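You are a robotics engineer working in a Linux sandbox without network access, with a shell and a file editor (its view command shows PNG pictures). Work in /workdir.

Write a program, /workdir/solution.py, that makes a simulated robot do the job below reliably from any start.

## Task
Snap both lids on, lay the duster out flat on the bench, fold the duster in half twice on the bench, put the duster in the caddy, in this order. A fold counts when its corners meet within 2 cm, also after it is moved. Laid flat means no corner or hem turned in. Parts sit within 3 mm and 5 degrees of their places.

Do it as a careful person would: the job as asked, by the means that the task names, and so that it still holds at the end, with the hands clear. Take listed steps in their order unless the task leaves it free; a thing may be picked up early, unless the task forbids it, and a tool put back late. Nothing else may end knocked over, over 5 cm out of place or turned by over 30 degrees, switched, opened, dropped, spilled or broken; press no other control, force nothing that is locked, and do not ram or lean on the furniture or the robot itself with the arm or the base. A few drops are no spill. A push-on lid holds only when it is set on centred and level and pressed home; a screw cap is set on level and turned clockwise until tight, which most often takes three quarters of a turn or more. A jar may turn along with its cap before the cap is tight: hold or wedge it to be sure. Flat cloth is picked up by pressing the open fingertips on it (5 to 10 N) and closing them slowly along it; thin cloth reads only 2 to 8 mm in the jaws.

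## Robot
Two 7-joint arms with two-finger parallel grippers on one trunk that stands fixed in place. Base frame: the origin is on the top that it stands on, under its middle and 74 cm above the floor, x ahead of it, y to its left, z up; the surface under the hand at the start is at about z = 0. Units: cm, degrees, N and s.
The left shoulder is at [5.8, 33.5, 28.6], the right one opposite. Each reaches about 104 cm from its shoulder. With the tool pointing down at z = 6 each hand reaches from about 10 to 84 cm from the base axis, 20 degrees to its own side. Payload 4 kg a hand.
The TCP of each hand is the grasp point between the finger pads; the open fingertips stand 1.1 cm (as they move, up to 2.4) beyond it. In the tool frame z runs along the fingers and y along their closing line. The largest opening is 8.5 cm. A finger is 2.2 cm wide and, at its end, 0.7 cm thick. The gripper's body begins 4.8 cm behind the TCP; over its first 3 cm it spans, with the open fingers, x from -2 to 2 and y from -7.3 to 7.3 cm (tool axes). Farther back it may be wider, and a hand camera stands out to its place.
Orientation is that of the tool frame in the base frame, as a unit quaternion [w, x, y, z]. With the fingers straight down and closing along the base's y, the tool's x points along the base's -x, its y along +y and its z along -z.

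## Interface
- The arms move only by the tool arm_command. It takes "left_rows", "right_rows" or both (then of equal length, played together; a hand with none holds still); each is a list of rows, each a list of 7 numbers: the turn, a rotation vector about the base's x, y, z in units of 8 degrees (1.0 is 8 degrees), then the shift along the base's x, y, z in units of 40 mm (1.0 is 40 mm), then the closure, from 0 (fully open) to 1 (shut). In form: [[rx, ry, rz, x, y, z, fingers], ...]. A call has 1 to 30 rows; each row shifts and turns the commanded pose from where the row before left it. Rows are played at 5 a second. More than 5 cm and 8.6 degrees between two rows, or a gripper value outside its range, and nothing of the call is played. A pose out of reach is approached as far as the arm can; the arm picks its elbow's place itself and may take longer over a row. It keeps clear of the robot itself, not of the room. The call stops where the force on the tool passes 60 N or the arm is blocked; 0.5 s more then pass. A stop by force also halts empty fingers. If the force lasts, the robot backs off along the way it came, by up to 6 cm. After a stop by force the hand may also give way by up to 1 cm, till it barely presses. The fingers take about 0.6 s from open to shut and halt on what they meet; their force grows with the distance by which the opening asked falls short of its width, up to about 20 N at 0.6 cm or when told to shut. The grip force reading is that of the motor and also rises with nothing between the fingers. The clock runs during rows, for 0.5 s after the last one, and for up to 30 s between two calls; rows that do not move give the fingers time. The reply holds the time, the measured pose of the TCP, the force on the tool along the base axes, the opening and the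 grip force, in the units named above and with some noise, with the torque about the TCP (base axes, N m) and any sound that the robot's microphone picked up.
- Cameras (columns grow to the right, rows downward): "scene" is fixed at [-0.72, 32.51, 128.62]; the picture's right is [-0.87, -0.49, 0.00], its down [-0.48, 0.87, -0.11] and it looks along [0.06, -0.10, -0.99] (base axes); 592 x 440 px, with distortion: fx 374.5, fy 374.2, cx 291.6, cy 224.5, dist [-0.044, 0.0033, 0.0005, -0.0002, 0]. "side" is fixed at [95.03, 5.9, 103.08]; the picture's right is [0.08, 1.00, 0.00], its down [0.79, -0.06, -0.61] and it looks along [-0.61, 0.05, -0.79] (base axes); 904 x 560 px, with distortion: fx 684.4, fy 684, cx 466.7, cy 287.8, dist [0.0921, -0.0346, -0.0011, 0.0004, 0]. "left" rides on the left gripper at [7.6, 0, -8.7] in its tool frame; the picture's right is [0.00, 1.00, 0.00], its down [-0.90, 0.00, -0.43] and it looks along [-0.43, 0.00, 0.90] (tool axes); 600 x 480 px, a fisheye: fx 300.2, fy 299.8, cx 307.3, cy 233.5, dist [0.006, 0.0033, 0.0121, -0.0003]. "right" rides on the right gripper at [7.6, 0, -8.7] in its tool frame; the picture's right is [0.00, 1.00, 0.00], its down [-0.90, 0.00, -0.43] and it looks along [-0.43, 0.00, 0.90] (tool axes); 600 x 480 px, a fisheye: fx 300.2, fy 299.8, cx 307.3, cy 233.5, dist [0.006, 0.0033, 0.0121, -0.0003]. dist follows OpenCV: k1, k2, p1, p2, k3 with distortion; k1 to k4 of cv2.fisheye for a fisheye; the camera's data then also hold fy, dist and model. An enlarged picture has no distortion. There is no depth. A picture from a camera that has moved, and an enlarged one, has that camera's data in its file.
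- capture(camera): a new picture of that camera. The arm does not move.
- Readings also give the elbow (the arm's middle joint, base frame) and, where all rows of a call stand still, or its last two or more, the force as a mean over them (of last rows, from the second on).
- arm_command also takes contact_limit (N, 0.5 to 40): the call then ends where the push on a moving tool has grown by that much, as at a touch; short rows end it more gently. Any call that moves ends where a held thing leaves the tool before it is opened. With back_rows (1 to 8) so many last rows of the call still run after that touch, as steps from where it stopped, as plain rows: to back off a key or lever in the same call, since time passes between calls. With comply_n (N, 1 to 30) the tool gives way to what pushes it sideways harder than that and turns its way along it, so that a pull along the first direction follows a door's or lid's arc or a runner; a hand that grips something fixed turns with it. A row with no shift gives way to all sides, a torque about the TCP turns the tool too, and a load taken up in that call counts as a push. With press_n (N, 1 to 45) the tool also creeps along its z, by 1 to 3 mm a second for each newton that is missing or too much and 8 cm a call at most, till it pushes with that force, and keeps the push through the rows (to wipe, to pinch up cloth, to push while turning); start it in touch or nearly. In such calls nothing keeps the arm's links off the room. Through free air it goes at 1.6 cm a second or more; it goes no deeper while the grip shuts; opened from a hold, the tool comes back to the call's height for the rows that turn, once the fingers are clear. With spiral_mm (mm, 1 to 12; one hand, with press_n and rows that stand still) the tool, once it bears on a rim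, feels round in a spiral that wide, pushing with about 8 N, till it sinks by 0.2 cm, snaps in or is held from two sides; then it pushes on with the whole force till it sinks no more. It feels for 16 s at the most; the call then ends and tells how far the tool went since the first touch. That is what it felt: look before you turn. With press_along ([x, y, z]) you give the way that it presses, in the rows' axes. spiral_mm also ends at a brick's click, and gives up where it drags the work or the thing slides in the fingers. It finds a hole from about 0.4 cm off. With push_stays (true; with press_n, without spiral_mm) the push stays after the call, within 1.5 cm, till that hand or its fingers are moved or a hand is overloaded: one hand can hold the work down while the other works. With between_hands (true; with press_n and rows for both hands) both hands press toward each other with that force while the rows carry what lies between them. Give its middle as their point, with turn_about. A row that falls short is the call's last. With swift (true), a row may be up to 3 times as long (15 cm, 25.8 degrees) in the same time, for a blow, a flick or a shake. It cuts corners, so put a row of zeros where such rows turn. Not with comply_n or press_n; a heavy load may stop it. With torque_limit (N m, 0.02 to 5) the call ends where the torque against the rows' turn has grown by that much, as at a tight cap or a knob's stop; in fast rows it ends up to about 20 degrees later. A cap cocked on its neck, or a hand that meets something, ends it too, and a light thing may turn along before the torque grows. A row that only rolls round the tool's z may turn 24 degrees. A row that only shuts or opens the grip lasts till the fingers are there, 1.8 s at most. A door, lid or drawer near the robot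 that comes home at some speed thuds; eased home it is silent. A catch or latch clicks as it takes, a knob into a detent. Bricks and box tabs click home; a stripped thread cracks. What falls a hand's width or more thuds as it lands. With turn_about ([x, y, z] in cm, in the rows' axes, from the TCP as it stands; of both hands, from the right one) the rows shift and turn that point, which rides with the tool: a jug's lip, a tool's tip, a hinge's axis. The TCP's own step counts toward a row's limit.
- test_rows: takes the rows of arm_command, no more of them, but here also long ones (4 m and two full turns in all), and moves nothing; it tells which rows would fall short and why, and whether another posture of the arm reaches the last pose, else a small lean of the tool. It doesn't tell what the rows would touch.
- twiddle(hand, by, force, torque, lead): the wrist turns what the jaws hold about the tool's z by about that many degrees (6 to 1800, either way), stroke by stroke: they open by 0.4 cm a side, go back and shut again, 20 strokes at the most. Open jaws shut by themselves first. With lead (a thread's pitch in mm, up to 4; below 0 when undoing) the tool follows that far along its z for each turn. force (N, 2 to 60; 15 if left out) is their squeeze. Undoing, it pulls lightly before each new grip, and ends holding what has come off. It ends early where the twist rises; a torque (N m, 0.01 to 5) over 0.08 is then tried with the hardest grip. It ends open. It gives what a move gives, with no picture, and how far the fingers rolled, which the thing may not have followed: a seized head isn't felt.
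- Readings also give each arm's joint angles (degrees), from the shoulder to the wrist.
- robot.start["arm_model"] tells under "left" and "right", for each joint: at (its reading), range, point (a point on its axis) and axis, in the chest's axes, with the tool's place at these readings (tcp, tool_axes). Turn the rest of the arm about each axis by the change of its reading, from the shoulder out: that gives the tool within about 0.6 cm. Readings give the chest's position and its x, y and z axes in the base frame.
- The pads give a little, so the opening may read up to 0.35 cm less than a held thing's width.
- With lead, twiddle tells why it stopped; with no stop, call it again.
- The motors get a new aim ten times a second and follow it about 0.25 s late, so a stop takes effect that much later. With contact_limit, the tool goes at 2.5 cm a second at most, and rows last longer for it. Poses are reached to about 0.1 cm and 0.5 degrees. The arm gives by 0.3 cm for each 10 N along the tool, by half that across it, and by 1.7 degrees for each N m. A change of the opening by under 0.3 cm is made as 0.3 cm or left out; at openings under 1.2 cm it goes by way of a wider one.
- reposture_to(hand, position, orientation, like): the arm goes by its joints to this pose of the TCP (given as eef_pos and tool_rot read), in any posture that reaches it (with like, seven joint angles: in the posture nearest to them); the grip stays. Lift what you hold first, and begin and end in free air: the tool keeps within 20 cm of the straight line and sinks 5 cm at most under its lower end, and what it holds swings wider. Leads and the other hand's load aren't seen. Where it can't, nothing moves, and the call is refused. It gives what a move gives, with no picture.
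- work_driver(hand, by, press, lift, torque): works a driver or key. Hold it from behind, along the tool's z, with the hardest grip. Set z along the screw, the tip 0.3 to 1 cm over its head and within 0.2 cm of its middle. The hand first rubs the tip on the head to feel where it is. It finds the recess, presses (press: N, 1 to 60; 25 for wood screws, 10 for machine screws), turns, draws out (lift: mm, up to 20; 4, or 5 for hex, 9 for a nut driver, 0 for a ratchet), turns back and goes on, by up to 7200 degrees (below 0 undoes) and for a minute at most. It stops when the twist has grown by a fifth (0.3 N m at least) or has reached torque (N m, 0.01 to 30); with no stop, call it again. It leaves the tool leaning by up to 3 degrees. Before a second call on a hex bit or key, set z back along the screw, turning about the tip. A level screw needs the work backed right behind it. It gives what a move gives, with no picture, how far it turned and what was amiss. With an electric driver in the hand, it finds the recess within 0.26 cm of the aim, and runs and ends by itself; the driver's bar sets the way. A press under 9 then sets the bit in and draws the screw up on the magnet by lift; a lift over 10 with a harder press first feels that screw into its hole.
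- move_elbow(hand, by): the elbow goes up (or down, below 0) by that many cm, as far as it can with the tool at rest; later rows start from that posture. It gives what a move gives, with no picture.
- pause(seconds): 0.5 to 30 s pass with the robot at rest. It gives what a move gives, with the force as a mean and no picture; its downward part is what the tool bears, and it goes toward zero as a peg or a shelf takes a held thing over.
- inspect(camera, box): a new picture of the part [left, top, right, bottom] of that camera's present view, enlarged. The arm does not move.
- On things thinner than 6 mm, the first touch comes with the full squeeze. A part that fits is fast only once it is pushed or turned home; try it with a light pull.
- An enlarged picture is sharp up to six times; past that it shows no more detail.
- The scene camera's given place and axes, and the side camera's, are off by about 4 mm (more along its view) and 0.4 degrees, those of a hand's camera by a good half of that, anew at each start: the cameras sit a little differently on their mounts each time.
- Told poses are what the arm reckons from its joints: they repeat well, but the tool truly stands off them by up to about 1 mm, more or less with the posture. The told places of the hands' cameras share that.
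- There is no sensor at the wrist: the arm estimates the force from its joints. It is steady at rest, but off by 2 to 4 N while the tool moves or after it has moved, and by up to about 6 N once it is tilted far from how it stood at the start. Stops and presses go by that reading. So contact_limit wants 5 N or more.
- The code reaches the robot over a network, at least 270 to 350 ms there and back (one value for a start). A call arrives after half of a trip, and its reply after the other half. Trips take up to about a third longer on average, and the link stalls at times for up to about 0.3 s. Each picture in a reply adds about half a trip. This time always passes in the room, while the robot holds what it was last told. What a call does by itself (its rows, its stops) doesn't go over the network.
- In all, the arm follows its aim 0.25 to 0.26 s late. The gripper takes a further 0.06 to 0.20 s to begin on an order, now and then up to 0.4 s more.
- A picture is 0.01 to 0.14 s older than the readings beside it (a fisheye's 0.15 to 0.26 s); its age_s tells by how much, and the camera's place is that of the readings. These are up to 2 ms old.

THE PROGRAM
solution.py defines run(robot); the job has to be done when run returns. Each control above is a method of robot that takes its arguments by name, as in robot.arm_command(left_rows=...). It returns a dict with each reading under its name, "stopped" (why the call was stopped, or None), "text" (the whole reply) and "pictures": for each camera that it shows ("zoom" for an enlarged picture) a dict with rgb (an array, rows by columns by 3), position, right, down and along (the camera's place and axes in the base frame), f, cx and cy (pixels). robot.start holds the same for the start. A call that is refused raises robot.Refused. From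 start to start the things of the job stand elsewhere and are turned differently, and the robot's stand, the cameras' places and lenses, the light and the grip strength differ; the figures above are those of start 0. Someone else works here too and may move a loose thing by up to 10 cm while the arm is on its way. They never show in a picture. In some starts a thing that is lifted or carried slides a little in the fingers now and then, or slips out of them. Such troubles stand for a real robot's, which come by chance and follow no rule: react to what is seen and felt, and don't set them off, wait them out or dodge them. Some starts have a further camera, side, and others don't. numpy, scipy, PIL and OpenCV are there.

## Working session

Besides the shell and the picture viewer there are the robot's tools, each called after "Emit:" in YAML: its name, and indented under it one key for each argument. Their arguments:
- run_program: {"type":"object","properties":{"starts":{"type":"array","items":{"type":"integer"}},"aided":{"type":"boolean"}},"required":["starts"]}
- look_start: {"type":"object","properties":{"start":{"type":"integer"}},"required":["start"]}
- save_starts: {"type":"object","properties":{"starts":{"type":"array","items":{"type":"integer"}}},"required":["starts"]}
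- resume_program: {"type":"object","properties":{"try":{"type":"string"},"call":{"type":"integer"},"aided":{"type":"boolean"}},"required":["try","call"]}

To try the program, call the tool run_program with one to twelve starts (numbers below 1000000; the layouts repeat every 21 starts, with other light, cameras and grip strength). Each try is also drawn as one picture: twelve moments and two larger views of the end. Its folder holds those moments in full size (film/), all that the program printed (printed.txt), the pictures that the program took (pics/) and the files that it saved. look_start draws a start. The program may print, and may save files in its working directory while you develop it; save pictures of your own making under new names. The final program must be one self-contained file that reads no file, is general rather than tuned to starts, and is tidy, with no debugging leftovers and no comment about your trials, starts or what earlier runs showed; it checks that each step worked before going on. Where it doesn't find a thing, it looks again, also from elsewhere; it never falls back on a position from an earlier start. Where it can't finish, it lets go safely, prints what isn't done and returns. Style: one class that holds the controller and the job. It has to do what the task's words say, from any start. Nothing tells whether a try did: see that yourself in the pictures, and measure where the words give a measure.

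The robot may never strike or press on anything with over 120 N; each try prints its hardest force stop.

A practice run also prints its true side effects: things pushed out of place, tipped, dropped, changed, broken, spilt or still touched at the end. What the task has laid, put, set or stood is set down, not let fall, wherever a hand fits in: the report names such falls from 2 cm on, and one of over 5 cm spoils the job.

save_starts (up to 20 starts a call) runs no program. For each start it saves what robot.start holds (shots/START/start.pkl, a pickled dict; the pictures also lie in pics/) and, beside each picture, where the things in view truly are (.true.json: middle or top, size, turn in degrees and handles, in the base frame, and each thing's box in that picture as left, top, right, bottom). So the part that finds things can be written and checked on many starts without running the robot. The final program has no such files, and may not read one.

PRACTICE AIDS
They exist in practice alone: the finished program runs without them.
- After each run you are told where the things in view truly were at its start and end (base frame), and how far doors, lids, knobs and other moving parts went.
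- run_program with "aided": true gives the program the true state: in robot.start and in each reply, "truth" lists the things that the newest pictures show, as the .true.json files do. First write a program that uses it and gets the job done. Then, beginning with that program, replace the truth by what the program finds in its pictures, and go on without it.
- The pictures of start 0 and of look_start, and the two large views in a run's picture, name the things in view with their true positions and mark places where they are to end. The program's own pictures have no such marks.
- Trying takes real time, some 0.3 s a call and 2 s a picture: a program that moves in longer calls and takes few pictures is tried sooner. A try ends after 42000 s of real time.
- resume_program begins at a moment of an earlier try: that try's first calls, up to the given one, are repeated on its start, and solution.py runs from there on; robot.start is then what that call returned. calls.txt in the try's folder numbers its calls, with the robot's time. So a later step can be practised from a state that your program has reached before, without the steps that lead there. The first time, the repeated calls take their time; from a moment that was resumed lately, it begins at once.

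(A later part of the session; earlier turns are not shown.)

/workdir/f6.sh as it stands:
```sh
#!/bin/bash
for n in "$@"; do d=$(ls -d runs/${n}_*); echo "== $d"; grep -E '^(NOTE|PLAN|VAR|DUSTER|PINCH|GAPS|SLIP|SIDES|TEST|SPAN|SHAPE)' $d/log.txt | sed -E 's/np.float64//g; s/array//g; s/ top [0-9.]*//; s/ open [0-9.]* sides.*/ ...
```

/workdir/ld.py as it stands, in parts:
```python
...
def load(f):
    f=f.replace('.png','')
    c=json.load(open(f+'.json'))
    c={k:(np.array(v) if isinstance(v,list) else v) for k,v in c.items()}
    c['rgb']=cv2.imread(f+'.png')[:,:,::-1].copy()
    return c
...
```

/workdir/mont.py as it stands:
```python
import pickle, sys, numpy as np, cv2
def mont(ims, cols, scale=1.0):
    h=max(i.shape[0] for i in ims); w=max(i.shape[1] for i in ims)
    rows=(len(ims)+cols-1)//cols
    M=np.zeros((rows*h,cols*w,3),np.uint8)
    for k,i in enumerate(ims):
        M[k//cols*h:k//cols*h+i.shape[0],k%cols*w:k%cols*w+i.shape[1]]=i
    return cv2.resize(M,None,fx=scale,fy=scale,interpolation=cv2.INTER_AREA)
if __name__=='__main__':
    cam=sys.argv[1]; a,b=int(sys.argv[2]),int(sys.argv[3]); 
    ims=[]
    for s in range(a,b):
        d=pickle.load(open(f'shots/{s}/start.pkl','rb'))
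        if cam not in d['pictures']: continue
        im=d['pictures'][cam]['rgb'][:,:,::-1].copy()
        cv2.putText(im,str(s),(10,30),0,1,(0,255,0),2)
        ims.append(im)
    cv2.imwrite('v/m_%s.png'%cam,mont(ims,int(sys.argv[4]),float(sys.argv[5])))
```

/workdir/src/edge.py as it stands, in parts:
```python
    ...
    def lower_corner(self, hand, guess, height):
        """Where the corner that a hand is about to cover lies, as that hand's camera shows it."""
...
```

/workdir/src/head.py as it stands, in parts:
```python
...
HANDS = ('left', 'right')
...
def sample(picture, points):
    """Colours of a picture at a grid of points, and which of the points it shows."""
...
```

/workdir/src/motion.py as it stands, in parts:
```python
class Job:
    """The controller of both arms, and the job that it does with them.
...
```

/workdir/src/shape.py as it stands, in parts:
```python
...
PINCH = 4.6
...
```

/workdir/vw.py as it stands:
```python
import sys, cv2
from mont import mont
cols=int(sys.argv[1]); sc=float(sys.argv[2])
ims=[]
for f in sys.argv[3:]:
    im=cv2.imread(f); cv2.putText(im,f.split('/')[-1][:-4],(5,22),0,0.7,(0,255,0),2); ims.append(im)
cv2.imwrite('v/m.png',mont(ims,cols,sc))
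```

Emit:
run_program:
  starts: [0,2,3,4,7,9,10,12,14,16,18,19]
  aided: true

```text
start 0: the program ran to its end; ended at 486 s after 155 calls; force stops 0; side effects: none; picture: runs/060_start0/film.png
truly, at the start (base frame, cm): pot lid middle [20.3, -20.7, 3.0], turned 28.0 degrees; pot lid middle [39.1, -10.8, 3.0], turned 28.0 degrees; duster middle [29.8, 3.9, 2.4], its own corners [[34.2, 11.5, 0.1], [39.7, 2.2, 0.1], [26.8, 6.6, 5.6], [25.2, 14.1, 0.1]], 20% lying open; bench top [16.5, 35.0, 0.0], turned -90.0 degrees; caddy top [36.5, -28.7, 0.6], turned -152.0 degrees; yellow plug middle [35.8, 75.5, 2.1], turned 90.0 degrees; yellow lead middle [45.3, 79.3, 1.7]; caddy middle [34.8, -25.5, 2.3], turned 28.0 degrees; yellow plug middle [35.8, 83.0, 2.1], turned 90.0 degrees; red plug middle [35.8, 87.5, 2.1], turned 90.0 degrees; red lead middle [45.3, 91.2, 1.7]; red plug middle [35.8, 95.0, 2.1], turned 90.0 degrees
truly, at the end (base frame, cm): pot lid middle [20.3, -20.7, 3.0], turned 28.0 degrees; pot lid middle [39.1, -10.8, 3.0], turned 28.0 degrees; duster middle [36.5, -29.9, 1.2], its own corners [[26.4, -26.6, 0.7], [26.9, -26.2, 1.0], [27.2, -27.4, 1.0], [27.7, -28.7, 2.7]], 24% lying open; bench top [16.5, 35.0, 0.0], turned -90.0 degrees; caddy top [36.5, -28.7, 0.6], turned -152.0 degrees; caddy middle [34.8, -25.5, 2.3], turned 28.0 degrees

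start 2: the program ran to its end; ended at 506 s after 165 calls; force stops 0; side effects: none; picture: runs/060_start2/film.png
truly, at the start (base frame, cm): pot lid middle [38.7, -5.7, 3.0], turned -86.0 degrees; pot lid middle [40.3, -26.9, 3.0], turned -86.0 degrees; duster middle [32.7, 6.8, 2.1], its own corners [[39.1, 8.1, 0.1], [41.6, 0.7, 0.1], [32.8, 8.2, 6.3], [33.0, 16.3, 0.1]], 23% lying open; bench top [16.5, 35.0, 0.0], turned -90.0 degrees; caddy top [24.9, -17.4, 0.6], turned 94.0 degrees; caddy middle [28.5, -17.1, 2.3], turned -86.0 degrees; yellow plug middle [35.8, 75.5, 2.1], turned 90.0 degrees; yellow lead middle [45.3, 79.3, 1.7]; yellow plug middle [35.8, 83.0, 2.1], turned 90.0 degrees; red plug middle [35.8, 87.5, 2.1], turned 90.0 degrees
truly, at the end (base frame, cm): pot lid middle [38.7, -5.7, 3.0], turned -86.0 degrees; pot lid middle [40.3, -26.9, 3.0], turned -86.0 degrees; duster middle [23.7, -17.3, 1.0], its own corners [[29.9, -27.4, 1.1], [20.6, -11.8, 1.0], [31.0, -24.0, 1.6], [31.0, -27.3, 0.7]], 29% lying open; bench top [16.5, 35.0, 0.0], turned -90.0 degrees; caddy top [24.9, -17.4, 0.6], turned 94.0 degrees; caddy middle [28.5, -17.1, 2.3], turned -86.0 degrees

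start 3: the program ran to its end; ended at 1027 s after 329 calls; force stops 0; side effects: none; picture: runs/060_start3/film.png
truly, at the start (base frame, cm): pot lid middle [19.8, -43.4, 3.0], turned 97.0 degrees; pot lid middle [17.2, -22.3, 3.0], turned 97.0 degrees; duster middle [31.4, -6.4, 2.2], its own corners [[35.5, 0.4, 0.1], [40.6, -8.9, 0.1], [28.4, -4.2, 5.1], [23.4, 2.6, 0.1]], 20% lying open; bench top [16.5, 25.0, 0.0], turned -90.0 degrees; caddy top [33.0, -31.1, 0.6], turned -83.0 degrees; caddy middle [29.4, -31.5, 2.3], turned 97.0 degrees; yellow plug middle [35.8, 65.5, 2.1], turned 90.0 degrees
truly, at the end (base frame, cm): pot lid middle [19.8, -43.4, 3.0], turned 97.0 degrees; pot lid middle [17.2, -22.3, 3.0], turned 97.0 degrees; duster middle [34.8, -32.2, 1.6], its own corners [[43.5, -36.8, 1.4], [43.3, -32.3, 1.7], [44.1, -35.7, 1.5], [43.3, -36.5, 1.3]], 24% lying open; bench top [16.5, 25.0, 0.0], turned -90.0 degrees; caddy top [33.0, -31.1, 0.6], turned -83.0 degrees; caddy middle [29.4, -31.5, 2.3], turned 97.0 degrees

start 4: the program ran to its end; ended at 856 s after 298 calls; force stops 0; side effects: none; picture: runs/060_start4/film.png
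truly, at the start (base frame, cm): pot lid middle [38.3, -11.5, 3.0], turned -72.0 degrees; pot lid middle [44.8, -31.7, 3.0], turned -72.0 degrees; duster middle [32.8, 6.6, 1.9], its own corners [[38.2, 8.0, 0.7], [41.5, 0.3, 0.4], [32.2, 10.9, 4.3], [24.5, 13.1, 0.4]], 21% lying open; bench top [16.5, 35.0, 0.0], turned -90.0 degrees; caddy top [27.7, -26.1, 0.6], turned 108.0 degrees; yellow plug middle [35.8, 75.5, 2.1], turned 90.0 degrees; yellow lead middle [45.3, 79.3, 1.7]; caddy middle [31.1, -25.0, 2.3], turned -72.0 degrees; yellow plug middle [35.8, 83.0, 2.1], turned 90.0 degrees; red plug middle [35.8, 87.5, 2.1], turned 90.0 degrees; red lead middle [45.3, 91.2, 1.7]
truly, at the end (base frame, cm): pot lid middle [38.3, -11.5, 3.0], turned -72.0 degrees; pot lid middle [44.8, -31.7, 3.0], turned -72.0 degrees; duster middle [26.7, -27.6, 1.5], its own corners [[36.2, -29.9, 1.6], [32.7, -26.7, 0.7], [32.7, -24.3, 0.9], [31.9, -24.7, 0.8]], 24% lying open; bench top [16.5, 35.0, 0.0], turned -90.0 degrees; caddy top [27.7, -26.1, 0.6], turned 108.0 degrees; caddy middle [31.1, -25.0, 2.3], turned -72.0 degrees

start 7: the program ran to its end; ended at 425 s after 143 calls; force stops 0; side effects: none; picture: runs/060_start7/film.png
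truly, at the start (base frame, cm): pot lid middle [20.1, -13.1, 3.0], turned 7.0 degrees; pot lid middle [41.1, -10.3, 3.0], turned 7.0 degrees; duster middle [32.0, 6.6, 1.9], its own corners [[39.3, 11.2, 0.1], [40.6, 1.4, 0.2], [30.8, 10.8, 4.0], [25.3, 15.1, 0.5]], 20% lying open; bench top [16.5, 35.0, 0.0], turned -90.0 degrees; caddy top [32.5, -26.2, 0.6], turned -173.0 degrees; yellow plug middle [35.8, 75.5, 2.1], turned 90.0 degrees; yellow lead middle [45.3, 79.3, 1.7]; yellow plug middle [35.8, 83.0, 2.1], turned 90.0 degrees; red plug middle [35.8, 87.5, 2.1], turned 90.0 degrees; red lead middle [45.3, 91.2, 1.7]; caddy middle [32.0, -22.6, 2.3], turned 7.0 degrees; red plug middle [35.8, 95.0, 2.1], turned 90.0 degrees; listening rig middle [35.6, 94.5, 7.7], turned 90.0 degrees
truly, at the end (base frame, cm): pot lid middle [20.1, -13.1, 3.0], turned 7.0 degrees; pot lid middle [41.1, -10.3, 3.0], turned 7.0 degrees; duster middle [31.7, -28.1, 1.0], its own corners [[41.2, -33.0, 1.0], [41.0, -32.2, 1.1], [40.4, -32.5, 2.1], [40.9, -33.2, 0.7]], 26% lying open; bench top [16.5, 35.0, 0.0], turned -90.0 degrees; caddy top [32.5, -26.2, 0.6], turned -173.0 degrees; caddy middle [32.0, -22.6, 2.3], turned 7.0 degrees

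start 9: the program ran to its end; ended at 412 s after 124 calls; force stops 0; side effects: none; picture: runs/060_start9/film.png
truly, at the start (base frame, cm): pot lid middle [22.3, -14.6, 3.0], turned 16.0 degrees; pot lid middle [42.7, -8.7, 3.0], turned 16.0 degrees; duster middle [28.5, 5.2, 1.9], its own corners [[34.4, 6.4, 0.1], [36.9, -1.2, 0.5], [24.2, 9.9, 1.2], [26.1, 16.3, 0.2]], 21% lying open; bench top [16.5, 35.0, 0.0], turned -90.0 degrees; caddy top [36.6, -25.7, 0.6], turned -164.0 degrees; yellow plug middle [35.8, 75.5, 2.1], turned 90.0 degrees; yellow lead middle [45.3, 79.3, 1.7]; yellow plug middle [35.8, 83.0, 2.1], turned 90.0 degrees; red plug middle [35.8, 87.5, 2.1], turned 90.0 degrees; red lead middle [45.3, 91.2, 1.7]; caddy middle [35.6, -22.2, 2.3], turned 16.0 degrees; red plug middle [35.8, 95.0, 2.1], turned 90.0 degrees; listening rig middle [35.5, 94.5, 7.7], turned 90.0 degrees
truly, at the end (base frame, cm): pot lid middle [22.3, -14.6, 3.0], turned 16.0 degrees; pot lid middle [42.7, -8.7, 3.0], turned 16.0 degrees; duster middle [36.0, -27.5, 1.6], its own corners [[45.9, -29.9, 0.9], [45.6, -30.6, 0.9], [41.2, -21.4, 0.7], [42.1, -25.0, 0.7]], 24% lying open; bench top [16.5, 35.0, 0.0], turned -90.0 degrees; caddy top [36.6, -25.7, 0.6], turned -164.0 degrees; caddy middle [35.6, -22.2, 2.3], turned 16.0 degrees

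start 10: the program ran to its end; ended at 851 s after 295 calls; force stops 0; side effects: none; picture: runs/060_start10/film.png
truly, at the start (base frame, cm): pot lid middle [18.0, -21.8, 3.0], turned 55.0 degrees; pot lid middle [30.1, -4.4, 3.0], turned 55.0 degrees; duster middle [26.5, 4.6, 2.0], its own corners [[33.1, 10.0, 0.1], [34.8, -0.4, 0.1], [28.0, 7.9, 4.7], [23.2, 13.1, 0.1]], 19% lying open; bench top [16.5, 35.0, 0.0], turned -90.0 degrees; caddy top [36.0, -21.5, 0.6], turned -125.0 degrees; caddy middle [33.1, -19.4, 2.3], turned 55.0 degrees; yellow plug middle [35.8, 75.5, 2.1], turned 90.0 degrees; yellow lead middle [45.3, 79.3, 1.7]; yellow plug middle [35.8, 83.0, 2.1], turned 90.0 degrees
truly, at the end (base frame, cm): pot lid middle [18.0, -21.8, 3.0], turned 55.0 degrees; pot lid middle [30.1, -4.4, 3.0], turned 55.0 degrees; duster middle [34.6, -20.6, 1.1], its own corners [[36.5, -31.2, 1.0], [36.3, -30.0, 0.9], [36.1, -30.5, 0.7], [35.6, -31.4, 1.0]], 27% lying open; bench top [16.5, 35.0, 0.0], turned -90.0 degrees; caddy top [36.0, -21.5, 0.6], turned -125.0 degrees; caddy middle [33.1, -19.4, 2.3], turned 55.0 degrees

start 12: the program ran to its end; ended at 691 s after 238 calls; force stops 0; side effects: none; picture: runs/060_start12/film.png
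truly, at the start (base frame, cm): pot lid middle [39.5, -37.0, 3.0], turned 159.0 degrees; pot lid middle [19.7, -29.4, 3.0], turned 159.0 degrees; duster middle [26.7, 4.8, 2.4], its own corners [[30.7, 8.7, 0.1], [35.9, 2.5, 0.1], [22.3, 7.9, 5.1], [17.0, 8.1, 0.4]], 19% lying open; bench top [16.5, 35.0, 0.0], turned -90.0 degrees; caddy top [34.8, -19.5, 0.6], turned -21.0 degrees; yellow plug middle [35.8, 75.5, 2.1], turned 90.0 degrees; yellow lead middle [45.3, 79.3, 1.7]; yellow plug middle [35.8, 83.0, 2.1], turned 90.0 degrees
truly, at the end (base frame, cm): pot lid middle [39.5, -37.0, 3.0], turned 159.0 degrees; pot lid middle [19.7, -29.4, 3.0], turned 159.0 degrees; duster middle [31.8, -15.0, 1.7], its own corners [[22.8, -5.6, 2.6], [37.2, -28.7, 1.4], [38.0, -27.2, 1.2], [24.2, -4.9, 3.8]], 36% lying open; bench top [16.5, 35.0, 0.0], turned -90.0 degrees; caddy top [34.8, -19.5, 0.6], turned -21.0 degrees; caddy middle [33.5, -22.9, 2.3], turned 159.0 degrees

start 14: the program ran to its end; ended at 474 s after 148 calls; force stops 0; side effects: none; picture: runs/060_start14/film.png
truly, at the start (base frame, cm): pot lid middle [47.8, -39.7, 3.0], turned -152.0 degrees; pot lid middle [29.0, -49.6, 3.0], turned -152.0 degrees; duster middle [23.5, -3.5, 2.4], its own corners [[29.7, -3.1, 0.1], [31.5, -10.8, 0.9], [20.5, 0.4, 5.5], [27.0, 5.7, 0.1]], 19% lying open; bench top [16.5, 25.0, 0.0], turned -90.0 degrees; caddy top [31.6, -31.7, 0.6], turned 28.0 degrees; caddy middle [33.3, -34.9, 2.3], turned -152.0 degrees
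truly, at the end (base frame, cm): pot lid middle [47.8, -39.7, 3.0], turned -152.0 degrees; pot lid middle [29.0, -49.6, 3.0], turned -152.0 degrees; duster middle [34.0, -32.0, 1.2], its own corners [[23.7, -27.8, 0.7], [24.1, -30.8, 0.8], [25.7, -28.5, 1.9], [24.6, -27.9, 0.9]], 27% lying open; bench top [16.5, 25.0, 0.0], turned -90.0 degrees; caddy top [31.6, -31.7, 0.6], turned 28.0 degrees; caddy middle [33.3, -34.9, 2.3], turned -152.0 degrees

start 16: the program ran to its end; ended at 856 s after 301 calls; force stops 0; side effects: none; picture: runs/060_start16/film.png
truly, at the start (base frame, cm): pot lid middle [28.1, -27.6, 3.0], turned 122.0 degrees; pot lid middle [16.7, -9.7, 3.0], turned 122.0 degrees; duster middle [32.0, 10.1, 2.1], its own corners [[38.5, 11.9, 0.1], [41.6, 5.8, 0.4], [22.8, 13.4, 0.1], [28.1, 20.5, 0.1]], 21% lying open; bench top [16.5, 35.0, 0.0], turned -90.0 degrees; caddy top [34.7, -10.8, 0.7], turned -58.0 degrees; caddy middle [31.7, -12.7, 2.4], turned 122.0 degrees
truly, at the end (base frame, cm): pot lid middle [28.1, -27.6, 3.0], turned 122.0 degrees; pot lid middle [16.7, -9.7, 3.0], turned 122.0 degrees; duster middle [29.9, 28.5, 0.6], its own corners [[42.5, 27.5, 0.1], [23.8, 9.5, 2.4], [43.3, 29.2, 0.1], [24.3, 44.9, 0.1]], 42% lying open; bench top [16.5, 35.0, 0.0], turned -90.0 degrees; caddy top [34.7, -10.8, 0.6], turned -58.0 degrees; caddy middle [31.7, -12.7, 2.3], turned 122.0 degrees; yellow plug middle [35.8, 75.5, 2.1], turned 90.0 degrees; yellow lead middle [45.3, 79.3, 1.7]; yellow plug middle [35.8, 83.0, 2.1], turned 90.0 degrees
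the duster is not spread out flat

start 18: the program ran to its end; ended at 448 s after 144 calls; force stops 0; side effects: none; picture: runs/060_start18/film.png
truly, at the start (base frame, cm): pot lid middle [17.8, -24.4, 3.0], turned 1.0 degrees; pot lid middle [39.0, -24.0, 3.0], turned 1.0 degrees; duster middle [33.7, 0.2, 2.0], its own corners [[38.1, 6.0, 0.1], [44.3, -0.3, 0.2], [26.0, 0.9, 0.2], [25.2, 6.3, 0.1]], 21% lying open; bench top [16.5, 30.0, 0.0], turned -90.0 degrees; caddy top [28.7, -38.8, 0.6], turned -179.0 degrees; yellow plug middle [35.8, 70.5, 2.1], turned 90.0 degrees; yellow lead middle [45.3, 74.3, 1.7]; caddy middle [28.6, -35.2, 2.3], turned 1.0 degrees
truly, at the end (base frame, cm): pot lid middle [17.8, -24.4, 3.0], turned 1.0 degrees; pot lid middle [39.0, -24.0, 3.0], turned 1.0 degrees; duster middle [28.5, -40.4, 1.1], its own corners [[37.0, -45.9, 1.5], [32.3, -42.5, 0.7], [37.5, -45.8, 0.7], [37.3, -45.4, 0.9]], 26% lying open; bench top [16.5, 30.0, 0.0], turned -90.0 degrees; caddy top [28.7, -38.8, 0.6], turned -179.0 degrees; caddy middle [28.6, -35.2, 2.3], turned 1.0 degrees

start 19: the program ran to its end; ended at 420 s after 137 calls; force stops 0; side effects: none; picture: runs/060_start19/film.png
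truly, at the start (base frame, cm): pot lid middle [26.9, -27.2, 3.0], turned 82.0 degrees; pot lid middle [29.7, -6.2, 3.0], turned 82.0 degrees; duster middle [35.9, 5.6, 1.9], its own corners [[41.9, 9.0, 0.1], [46.3, 2.3, 0.1], [29.1, 7.1, 0.1], [32.7, 15.5, 0.1]], 25% lying open; bench top [16.5, 35.0, 0.0], turned -90.0 degrees; caddy top [42.8, -18.7, 0.6], turned -98.0 degrees; yellow plug middle [35.8, 75.5, 2.1], turned 90.0 degrees; caddy middle [39.2, -18.2, 2.3], turned 82.0 degrees; yellow lead middle [45.3, 79.3, 1.7]; yellow plug middle [35.8, 83.0, 2.1], turned 90.0 degrees
truly, at the end (base frame, cm): pot lid middle [26.9, -27.2, 3.0], turned 82.0 degrees; pot lid middle [29.7, -6.2, 3.0], turned 82.0 degrees; duster middle [44.1, -20.5, 1.8], its own corners [[33.1, -25.2, 0.7], [50.0, -16.8, 3.1], [34.3, -22.3, 1.6], [41.6, -18.6, 2.2]], 24% lying open; bench top [16.5, 35.0, 0.0], turned -90.0 degrees; caddy top [42.8, -18.7, 0.6], turned -98.0 degrees; caddy middle [39.2, -18.2, 2.3], turned 82.0 degrees
```

```bash
cd /workdir; cat > sm.sh <<'E'
#!/bin/bash
# one line of spreading and one of folding for each start of a run
for d in $(ls -d runs/$1_start* | sort -V); do echo -n "${d##*start}:"; awk '
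$1=="SHAPE"{printf " a%s", $4; if($4>880) printf "[%.1f,%.1f]", $6, $7}
$1=="SPAN"{printf "(%.0f)", $3} $1=="SLIP"{printf "!"} $1=="TEST"{printf "T"}
/^NOTE by hem/{printf "H"} /^NOTE draw back/{printf "B"} /^NOTE no/{printf "<no %s>", $3}
/^SIDES slid/{printf " s"} /^PINCH scoop/{gsub(/[][,]/,""); printf "{%s %s}", $4, (NF>5?$5:"")}
/^NOTE near/{printf " t%s", $NF}
/^GAPS/{printf " %s=%s", $2, $NF} /^VAR caddy/{printf " lane%s %s", $(NF-2), ($NF=="True"?"one":"")}
/^NOTE [A-Z]/{$1=""; printf " <%s>", $0}' $d/log.txt; echo; done
E
chmod +x sm.sh; ./sm.sh 060
```

```text
0: lane12.7  a171 a311(18) a375B a377(24) a463(35) a530(29) a831H{1.12 0.25} a956[0.5,0.4]B a961[0.5,0.6] s{0.22 0.25} t1.2 t2.3 fold1=1.1 s{0.29 0.29} t1.9 t1.4 fold2=1.2 s{0.43 0.5} hang=3.6 laid=3.5 stow=3.2
2: lane16.0  a210 a257(25) a649B a746(28) a877H{0.65 0.0} a903[1.6,3.8]B a917[0.5,2.8](29) a877H{0.21 0.15} a980[0.4,0.3]B a978[0.5,0.3] s{0.15 0.15} t1.7 t2.0 fold1=3.0 s{0.21 0.29} t1.7 t1.6 fold2=18.7 s s{0.44 0.29} hang=17.9 laid=17.4 stow=18.7
3: lane7.8 one a181 a350(19) a417B a490(23)! a351 a307(15) a559 a459 a453(24) a532(29) a505(29) a510(29) a502 a416 a414(16) a615(27) a728H{1.15 0.18} a966[2.4,1.6](29) a868H{0.22 0.18} a987[0.7,0.8] s{0.15 0.15} t1.7 t2.9 fold1=1.5 s{0.3 0.22} t1.8 t2.8 fold2=1.6 s s{0.44 } hang=5.1 laid=4.0 stow=4.5
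4: lane11.1  a205TT a375 a403 a343(22) a394(26) a723(26) a767(24) a745(24) a844(26)! a308 a350 a234(17) a199(16) a389(28) a902[1.1,3.6](29) a894[0.9,3.1]H{0.2 0.2} a1002[0.9,0.6]B a1004[1.0,0.7] s{0.15 0.15} t1.4 t2.3 fold1=2.0 s s{0.41 0.24} t3.3 t3.9 fold2=2.5 s{0.52 } hang=8.1 laid=7.7 stow=6.8
7: lane12.5 one a179 a351(16) a636(25) a849(30) a859H{0.27 1.11} a976[0.6,0.4] s{0.24 0.19} t3.3 t2.4 fold1=1.1 s s{0.35 0.27} t3.2 t2.8 fold2=2.2 s s{0.43 } hang=11.0 laid=3.6 stow=1.6
9: lane14.5 one a195 a325(21) a804(30) a865H{0.16 0.29} a991[0.6,0.8]B a1000[0.6,0.8] s{0.16 0.16} t1.1 t2.1 fold1=1.0 s{0.23 0.23} t1.1 t2.0 fold2=1.3 s{0.52 } hang=4.4 laid=10.6 stow=10.2
10: lane18.8  a170 a356(17) a530(27) a722 a720 a717(22) a751(24) a745(24) a826B a853(27) a865(28) a760H{0.2 0.28} a980[1.4,1.3]H{0.32 0.32} a977[1.0,1.3](29) a854(29) a831H{0.24 0.84} a997[0.7,0.8] s{0.24 0.16} t3.1 t2.1 fold1=1.2 s s{0.32 0.36} t1.9 t5.3 fold2=1.6 s{0.36 0.48} hang=1.5 laid=1.5 stow=1.6
12: lane14.6  a181 a451(22) a537(31)! a338 a409(20) a396B a414 a343(14) a309(13) a321(15) a896[3.4,3.1](30) a871(29) a893[0.9,3.0]H{1.04 0.16} a1019[0.6,0.8]B a1022[0.6,0.9] s{0.16 0.2} t1.7 t2.9 fold1=1.9 s{0.24 0.28} t2.2 t3.0 fold2=2.1 s{0.32 0.28} hang=2.4 laid=2.1 stow=2.0
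14: lane7.8  a172 a298(18) a385(22) a629(28) a853H{0.23 0.23} a965[0.7,0.8] s{0.21 0.21} t3.0 t3.5 fold1=1.7 s s{1.04 0.31} t2.5 t3.2 fold2=2.6 s s{0.44 0.47} hang=2.5 laid=2.5 stow=3.0
16: lane25.3  a183 a369 a488(16) a722(27) a835(24) a787(30)! a266 a277(17) a333(37) a414(24) a772(26) a923[3.8,2.8]T(23) a810(28) a888[2.5,3.1](28) a896[2.3,3.0](26) a894[4.2,3.3](28) a895[1.5,2.6]H{0.27 0.2} a975[1.6,1.2](27)! a367 a408(30)
18: lane7.8  a174TTTTTTTT a302(15) a743(29) a866H{0.28 0.28} a982[1.5,1.1]H{0.81 0.2} a992[1.0,0.6] s{0.92 0.17} t2.8 t1.8 fold1=2.3 s{0.25 0.25} t2.8 t2.0 fold2=0.7 sTTTT{1.4 } hang=7.3 laid=5.1 stow=6.2
19: lane15.9 one a243 a295(23) a395(16) a737(27) a923[1.3,1.4]H{0.28 0.25} a986[0.7,0.5] s{0.2 0.15} t2.0 t3.5 fold1=2.9 s{0.2 0.28} t2.6 t2.2 fold2=18.9 s s{0.35 } hang=17.6 laid=17.1 stow=19.0
```

```bash
cd /workdir && cat > fe.py <<'E'
"""Signed fold errors (top minus bottom; x, y) at each stage, for left and right corner pairs."""
import sys,re,glob,ast,numpy as np
for d in sorted(sum((glob.glob(f'runs/{n}_start*') for n in sys.argv[1:]),[]),key=lambda d:(d[5:8],int(d.split('start')[1]))):
    L=open(d+'/log.txt').read().split('\n'); rec=None; out=[]
    for l in L:
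        m=re.match(r'DUSTER (\w+) own (\[\[.*?\]\])',l)
        if m:
            c=np.array(ast.literal_eval(m[2]))
            if m[1]=='slid': slid=c; rec={'near':[]}
            elif rec is not None: rec[m[1]]=c
            if m[1]=='off' and rec and rec['near']:
                o=np.argsort(slid[:,0]); lo=o[:2][np.argsort(-slid[o[:2],1])]; hi=o[2:][np.argsort(-slid[o[2:],1])]
                f=lambda a:' '.join(f'{v:+.1f}' for v in np.ravel(a))
                s=f"ov {f(slid[hi,0]-55.5)} drawn {f(rec['shut'][lo,0]-slid[lo,0])} tabz {f(rec['held'][hi,2])} est {f([n[2] for n in rec['near']])}"
                if abs(slid[lo[0],1]-slid[lo[1],1])>20: s+=f" see {f(np.array(rec['near'])[:,:2]-rec['shut'][lo,:2])}"
                s+=f" moved {f(rec['held'][lo,0]-rec['shut'][lo,0])} | ex {f((c[hi]-c[lo])[:,0])} ey {f((c[hi]-c[lo])[:,1])} z {c[:,2].max()}"
                print(d[5:].replace('_start','/'),s); rec=None
        m=re.match(r'NOTE near \[\s*(\S+)\s+(\S+?)\s*\] tab (\S+)',l)
        if m and rec is not None: rec['near'].append([float(v) for v in m.groups()])
E
python3 fe.py 060
```

```text
060/0 ov +1.1 +2.2 drawn +0.1 +0.3 tabz +2.0 +2.4 est +1.2 +2.3 see +0.4 +0.0 +0.0 -0.2 moved -0.9 -0.5 | ex +1.0 +0.4 ey +0.5 +0.5 z 0.5
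060/0 ov +1.7 +2.2 drawn +0.2 +0.2 tabz +2.6 +2.9 est +1.9 +1.4 moved -0.7 -0.7 | ex +0.5 -0.7 ey +0.3 -0.3 z 0.6
060/2 ov +1.6 +1.5 drawn +0.1 +0.4 tabz +2.6 +1.9 est +1.7 +2.0 see +0.0 +0.2 +0.5 +0.7 moved -2.8 -2.0 | ex +2.8 +2.9 ey -0.2 -0.2 z 1.2
060/2 ov +1.7 +1.3 drawn +0.1 +0.1 tabz +2.6 +0.3 est +1.7 +1.6 moved -0.4 -0.5 | ex +0.3 +11.1 ey -0.2 -12.4 z 0.5
060/3 ov +1.5 +1.9 drawn +0.1 +0.2 tabz +2.8 +2.3 est +1.7 +2.9 see +0.1 -0.3 +0.1 -0.2 moved -0.5 +0.0 | ex +0.6 +1.3 ey -0.4 -0.2 z 1.3
060/3 ov +1.7 +1.2 drawn +0.6 +0.5 tabz +2.6 +2.1 est +1.8 +2.8 moved -0.7 -1.1 | ex +0.4 +0.7 ey +0.0 +0.8 z 1.0
060/4 ov +1.4 +1.9 drawn +0.0 +0.0 tabz +1.9 +2.3 est +1.4 +2.3 see -0.1 -0.1 -0.9 -0.8 moved -1.0 -0.4 | ex +0.7 +0.8 ey -1.3 -0.7 z 1.4
060/4 ov +2.2 +1.1 drawn +1.9 +1.3 tabz +1.8 +3.8 est +3.3 +3.9 moved -1.2 -1.1 | ex +0.2 -0.2 ey -0.9 -0.3 z 2.2
060/7 ov +2.3 +2.5 drawn +0.7 +0.8 tabz +3.5 +3.0 est +3.3 +2.4 see +0.3 +0.1 +0.0 +0.1 moved -0.4 -0.6 | ex +0.5 -0.1 ey -0.2 +1.1 z 0.4
060/7 ov +2.2 +2.1 drawn +0.8 +0.9 tabz +2.7 +4.0 est +3.2 +2.8 moved -0.3 -0.8 | ex +0.6 -0.4 ey -1.3 -0.8 z 1.8
060/9 ov +1.7 +1.6 drawn +0.0 +0.0 tabz +2.4 +2.3 est +1.1 +2.1 see -0.3 +0.2 +0.0 -0.2 moved -0.9 -0.4 | ex +0.6 +1.0 ey -0.3 -0.2 z 0.3
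060/9 ov +1.2 +1.0 drawn +0.1 +0.2 tabz +2.0 +2.0 est +1.1 +2.0 moved -1.1 -1.2 | ex +0.7 +0.8 ey -0.1 +0.3 z 0.9
060/10 ov +2.3 +1.8 drawn +1.2 +0.1 tabz +3.0 +2.3 est +3.1 +2.1 see +0.0 +0.0 -0.1 -0.1 moved -0.1 -0.3 | ex +0.1 +0.3 ey -0.2 +0.6 z 1.1
060/10 ov +1.9 +2.2 drawn +0.5 +0.5 tabz +3.5 +3.6 est +1.9 +5.3 moved -1.8 -1.7 | ex -0.2 -1.0 ey +1.2 +0.6 z 0.4
060/12 ov +1.1 +1.6 drawn +0.1 +0.6 tabz +2.1 +2.0 est +1.7 +2.9 see -0.7 -0.2 +0.1 -0.1 moved -1.9 -0.4 | ex +1.4 +1.7 ey -0.7 +0.1 z 1.7
060/12 ov +1.7 +0.9 drawn +0.7 +0.5 tabz +3.0 +2.6 est +2.2 +3.0 moved -2.5 -2.3 | ex +1.2 +1.5 ey -0.2 +0.7 z 0.8
060/14 ov +1.9 +2.2 drawn +0.4 +0.4 tabz +2.9 +3.1 est +3.0 +3.5 see -0.1 +0.0 -0.3 +0.2 moved -0.5 -0.2 | ex +0.8 +1.5 ey -0.8 -0.6 z 1.4
060/14 ov +2.1 +1.9 drawn +0.6 +0.6 tabz +0.7 +2.5 est +2.5 +3.2 moved -0.3 -0.5 | ex +0.3 +0.7 ey -0.8 +0.1 z 2.5
060/18 ov +1.5 +1.9 drawn +1.2 +0.9 tabz +0.9 +2.6 est +2.8 +1.8 see -0.1 +0.2 -2.0 -1.2 moved -0.2 -1.6 | ex +1.4 -0.1 ey -0.5 -0.5 z 2.0
060/18 ov +2.1 +1.7 drawn +0.9 +0.7 tabz +2.8 +3.0 est +2.8 +2.0 moved -0.6 -0.6 | ex +0.6 -0.1 ey -0.2 -0.2 z 1.2
060/19 ov +1.8 +2.1 drawn +0.0 +0.1 tabz +2.8 +2.3 est +2.0 +3.5 see -0.7 -0.3 +0.0 +0.0 moved -2.9 -0.2 | ex +1.9 +2.7 ey -0.1 +0.1 z 1.5
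060/19 ov +1.9 +1.5 drawn +0.3 +0.3 tabz +3.0 +0.3 est +2.6 +2.2 moved -0.6 -0.7 | ex +0.2 +11.4 ey -1.0 -12.3 z 1.2
```

```bash
cd /workdir && for s in 0 3 7 12 14 18; do grep -B2 -A1 -E '^PINCH scoop . \[([01]\.[0-9]*, )?(1\.|0\.[89])' runs/060_start$s/log.txt | sed -E 's/ y-?[0-9]+ l[0-9]+ F\[[^]]*\]//g; s/\([0-9]+s\)//; s/ open .*//; s/np.float64//g' | grep -v -E '^(PINCH|--)' | cut -c1-170 | head -3; done; python3 - <<'E'
import pickle,cv2,numpy as np
for i,s in enumerate([0,5,11,17]):
    st=pickle.load(open(f'shots/{s}/start.pkl','rb')); cv2.imwrite(f'v/raw{i}.png',st['pictures']['left' if i%2 else 'right']['rgb'][:,:,::-1])
E
python3 vw.py 4 0.62 v/raw[0-3].png
```

```text
  . t=250.3  L [57.0, 26.5, 3.1] w1.12 g19.0 R [57.0, -1.8, 3.1] w0.25 g3.4 
DUSTER shut own [[57.1, 28.0, 2.5], [33.4, 27.6, 0.1], [32.8, -4.0, 0.1], [56.8, -2.8, 2.6]]
  . t=251.9  L [56.0, 26.5, 8.7] w1.12 g20.0 R [56.0, -1.5, 8.6] w0.25 g3.3 
  . t=660.1  L [57.0, 21.9, 2.9] w1.15 g24.6 R [56.9, -6.4, 2.8] w0.18 g27.8 
DUSTER shut own [[57.3, -7.0, 3.6], [32.1, -4.0, 0.3], [31.9, 22.6, 0.1], [57.2, 22.9, 2.1]]
  . t=661.7  L [56.0, 21.9, 8.5] w1.15 g24.4 R [56.0, -6.4, 8.3] w0.18 g27.6 
  . t=186.1  L [57.0, 26.2, 3.0] w0.27 g7.5 R [56.9, -1.9, 3.1] w1.11 g21.0 
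DUSTER shut own [[33.2, -2.9, 0.1], [35.3, 28.6, 0.1], [56.8, 27.0, 2.4], [57.3, -3.0, 2.5]]
  . t=187.7  L [56.0, 26.3, 8.6] w0.27 g7.9 R [56.0, -1.6, 8.6] w1.11 g20.9 
  . t=453.4  L [57.0, 28.6, 2.9] w1.04 g21.6 R [57.1, 0.0, 3.0] w0.16 g22.6 
DUSTER shut own [[56.7, 29.7, 1.4], [56.7, -1.2, 2.2], [32.2, -1.5, 1.0], [33.3, 29.1, 0.4]]
  . t=455.0  L [56.0, 28.5, 8.5] w0.2 g2.0 R [56.2, 0.5, 8.5] w0.16 g22.6 
  . t=352.9  L [56.7, 10.1, 3.2] w1.04 g31.2 R [56.9, -2.5, 3.3] w0.31 g32.3 
DUSTER shut own [[55.9, 11.0, 0.6], [27.4, 10.6, 1.4], [26.8, 9.1, 0.6], [56.6, 10.2, 2.0]]
  . t=359.8  L [32.6, 10.3, 7.2] w1.04 g31.0 R [32.9, -2.5, 7.2] w0.31 g32.9 
  . t=222.0  L [57.0, 21.6, 2.8] w0.81 g33.2 R [56.8, -6.3, 2.9] w0.2 g44.0 
DUSTER shut own [[57.2, 22.6, 2.6], [56.2, -6.8, 1.8], [27.7, -8.9, 0.7], [28.7, 21.8, 1.7]]
  . t=223.5  L [56.0, 21.6, 8.4] w0.81 g32.9 R [55.9, -6.2, 8.3] w0.17 g44.1 
```

View /workdir/v/m.png

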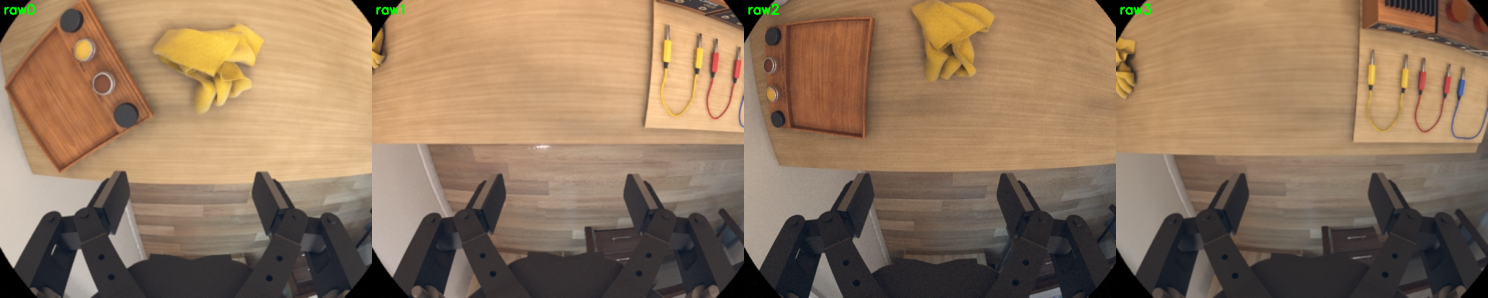

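```bash
cd /workdir && cat > off3.py <<'E'
import glob,pickle,numpy as np,sys,cv2
sys.path.insert(0,'/workdir'); import solution as m
def slip(p):
    r,d,a=(np.array(p[k]) for k in('right','down','along')); tz=-.43*d+.9*a; tx=-.9*d-.43*a
    tcp=np.array(p['position'])-7.6*tx+8.7*tz
    z,y=np.meshgrid(np.arange(-1.5,1.8,0.1),np.arange(-2.5,2.501,0.02),indexing='ij')
    col,_=m.sample(p,tcp+1.1*tx+y[...,None]*r+z[...,None]*tz)
    L=col[...,0]; dark=L<0.5*np.minimum(L[:,:15].mean(1),L[:,-15:].mean(1))[:,None]+0.5*np.percentile(L,8)
    mid=[(y[0,row.nonzero()[0][0]]+y[0,row.nonzero()[0][-1]])/2 for row in dark if row.any()]
    return np.median(mid),np.std(mid),r
for s in [0,2,3,4,7,9,10,12,14,18,19]:
    fs=sorted(glob.glob(f'runs/060_start{s}/v*corner.pkl')); out=f'{s}:'
    for k,f in enumerate(fs):
        D=pickle.load(open(f,'rb')); p=D['pic']; dl,sd,r=slip(p)
        out+=f' | {dl:+.2f}({sd:.2f})'
        if k<2:
            c=np.array(D['truth'][0]['own_corners']); lo=c[np.argsort(c[:,0])[:2]]; c=lo[np.argmax(lo[:,1]*(1-2*k))]
            j=m.Job.__new__(m.Job); j.picture=lambda h:p; j.dump=lambda *a,**k:None
            e=j.lower_corner(m.HANDS[k],c[:2],0.12)-c[:2]
            out+=f' ex{e[0]:+.2f} -> {e[0]-dl*r[0]:+.2f} ey{e[1]*(1-2*k):+.2f} z{c[2]}'
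    print(out)
E
python3 off3.py
```

```text
0: | -0.25(0.08) ex+0.35 -> +0.60 ey+0.15 z0.5 | +0.04(0.09) ex-0.10 -> -0.06 ey+0.20 z0.1 | -0.24(0.08) | +0.07(0.17)
2: | -0.29(0.01) ex-0.05 -> +0.24 ey+0.20 z0.5 | -0.19(0.11) ex+0.00 -> -0.18 ey-0.00 z0.1 | -0.29(0.06) | -0.19(0.11)
3: | -0.16(0.10) ex+0.25 -> +0.41 ey-0.25 z0.6 | -0.17(0.08) ex+0.10 -> -0.06 ey+0.20 z1.5 | -0.15(0.14) | -0.17(0.07)
4: | -0.22(0.07) ex-0.05 -> +0.17 ey-0.10 z0.1 | -0.23(0.10) ex+0.00 -> -0.22 ey-0.00 z0.9 | -0.28(0.24) | -0.01(0.10)
7: | +0.12(0.09) ex+0.50 -> +0.38 ey+0.17 z0.1 | -0.07(0.06) ex+0.05 -> -0.02 ey+0.00 z0.1 | +0.11(0.26) | -0.05(0.08)
9: | -0.35(0.08) ex-0.30 -> +0.04 ey+0.12 z0.1 | +0.04(0.07) ex+0.00 -> +0.04 ey+0.20 z1.0 | -0.35(0.08) | +0.02(0.09)
10: | +0.18(0.09) ex+0.00 -> -0.18 ey+0.10 z0.7 | +0.42(0.06) ex-0.05 -> +0.34 ey+0.10 z0.1 | +0.18(0.07) | +0.43(0.07)
12: | -0.08(0.07) ex-0.70 -> -0.62 ey-0.05 z1.8 | +0.01(0.02) ex+0.25 -> +0.26 ey+0.10 z0.7 | -0.08(0.16) | +0.20(0.12)
14: | -0.17(0.10) ex-0.05 -> +0.11 ey+0.05 z1.3 | +0.16(0.11) ex-0.25 -> -0.10 ey-0.15 z2.3 | -0.16(0.09) | +0.14(0.16)
18: | -0.07(0.08) ex-0.15 -> -0.08 ey+0.25 z0.2 | +0.08(0.13) ex+0.00 -> +0.08 ey-0.00 z1.2 | -0.05(0.18) | +0.07(0.12)
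19: | +0.07(0.05) ex-0.70 -> -0.77 ey-0.29 z1.5 | +0.20(0.09) ex+0.00 -> +0.19 ey-0.05 z1.6 | +0.06(0.18) | +0.20(0.07)
```

```bash
cd /workdir && python3 - <<'E'
import pickle,numpy as np
from scipy.spatial.transform import Rotation as R
for s in (0,2,9,10,14):
    st=pickle.load(open(f'shots/{s}/start.pkl','rb')); o=''
    for h in('left','right'):
        w,x,y,z=st[h+'_tool_rot']; q=R.from_quat([x,y,z,w]); p=st['pictures'][h]
        o+=f" {q.inv().apply(np.array(p['position'])-st[h+'_eef_pos']).round(2)} {q.inv().apply(p['along']).round(3)}"
    print(s,o)
E
for s in 14 12; do grep -E '^DUSTER' runs/060_start$s/log.txt | sed -E 's/ open .*top/ top/; s/ sides.*//; s/DUSTER //; s/ own//' | tail -22 | head -12; echo; done
```

```text
0  [ 7.57  0.05 -8.62] [-0.431  0.001  0.902] [ 7.54  0.11 -8.68] [-0.431 -0.     0.902]
2  [ 7.59  0.07 -8.62] [-0.433  0.     0.902] [ 7.55  0.06 -8.65] [-0.431  0.001  0.903]
9  [ 7.62 -0.03 -8.6 ] [-0.43   0.001  0.903] [ 7.65  0.03 -8.65] [-0.43  -0.     0.903]
10  [ 7.59  0.05 -8.61] [-0.429  0.     0.903] [ 7.58  0.06 -8.66] [-0.429  0.001  0.903]
14  [ 7.61  0.07 -8.62] [-0.431 -0.001  0.902] [ 7.61  0.08 -8.68] [-0.432  0.001  0.902]
pinched [[32.2, 17.5, 0.1], [29.7, 9.4, 1.8], [38.6, 26.8, 0.4], [37.0, 34.0, 0.1]] top 4.6
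look [[34.0, 8.3, 1.6], [45.6, 0.5, 1.4], [45.5, 15.7, 0.1], [35.8, 21.5, 2.1]] top 4.3
pinched [[34.7, 9.3, 0.9], [47.9, 0.6, 3.6], [45.4, 15.5, 0.1], [36.1, 21.6, 2.2]] top 4.7
look [[47.3, 20.5, 0.3], [52.5, -1.4, 2.9], [32.2, -7.5, 0.1], [28.5, 21.2, 0.1]] top 2.9
pinched [[46.9, 20.9, 0.3], [52.7, -1.5, 2.9], [36.1, -7.8, 3.6], [33.0, 21.5, 0.4]] top 4.1
look [[52.7, 22.6, 0.3], [52.8, -8.3, 0.1], [23.9, -8.8, 0.5], [28.3, 21.9, 0.1]] top 1.9
shut [[55.9, 22.2, 0.9], [55.9, -8.4, 0.8], [27.9, -8.7, 0.9], [27.5, 21.8, 0.1]] top 2.3
held [[26.1, 22.8, 1.1], [26.1, -8.6, 0.9], [54.6, -8.3, 0.8], [54.2, 22.4, 1.3]] top 2.5
off [[23.2, 22.8, 1.4], [24.6, -8.3, 2.1], [54.4, -8.2, 0.8], [54.0, 22.5, 1.3]] top 2.1
look [[23.2, 22.8, 1.4], [24.6, -8.3, 2.1], [54.4, -8.2, 0.8], [54.0, 22.5, 1.3]] top 2.1
slid [[26.7, 22.9, 1.4], [27.9, -8.2, 2.2], [57.7, -8.3, 0.8], [57.4, 22.4, 1.3]] top 2.2
shut [[27.1, 23.0, 1.2], [28.3, -8.3, 2.3], [56.7, -8.2, 2.7], [56.6, 22.4, 2.5]] top 2.7

look [[43.7, 23.1, 0.1], [43.9, 17.2, 2.4], [38.6, -2.2, 1.5], [37.1, 13.1, 0.1]] top 4.1
pinched [[43.2, 23.3, 0.1], [42.4, 17.8, 2.1], [42.2, -2.0, 1.4], [40.6, 13.6, 0.5]] top 4.5
look [[28.8, 35.3, 0.6], [19.4, 7.3, 1.3], [47.5, -3.4, 1.5], [47.8, 22.3, 0.2]] top 2.7
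pinched [[32.2, 34.1, 0.9], [22.9, 5.5, 0.7], [47.5, -3.5, 1.4], [47.7, 22.3, 0.2]] top 3.5
look [[28.5, 29.8, 0.1], [27.0, 0.0, 0.1], [52.5, -1.5, 0.6], [52.2, 28.7, 0.1]] top 1.6
pinched [[28.4, 29.8, 0.1], [27.0, 0.0, 0.1], [49.1, -1.6, 0.7], [48.6, 28.5, 0.4]] top 3.2
look [[52.3, 31.6, 0.1], [52.6, 0.6, 0.1], [28.3, -0.6, 1.1], [28.2, 29.7, 0.4]] top 1.4
shut [[56.7, 29.7, 1.4], [56.7, -1.2, 2.2], [32.2, -1.5, 1.0], [33.3, 29.1, 0.4]] top 2.3
held [[25.9, 29.4, 3.2], [25.5, -0.7, 2.2], [56.2, 0.2, 0.4], [54.2, 31.3, 0.1]] top 3.2
off [[23.4, 29.5, 1.7], [24.8, -1.1, 0.7], [56.2, 0.2, 0.4], [54.2, 31.3, 0.1]] top 1.7
look [[23.4, 29.5, 1.7], [24.8, -1.1, 0.7], [56.2, 0.2, 0.4], [54.2, 31.3, 0.1]] top 1.7
look [[20.5, 29.6, 1.7], [22.1, -1.1, 0.7], [53.5, 0.4, 0.4], [51.5, 31.3, 0.1]] top 1.7
```

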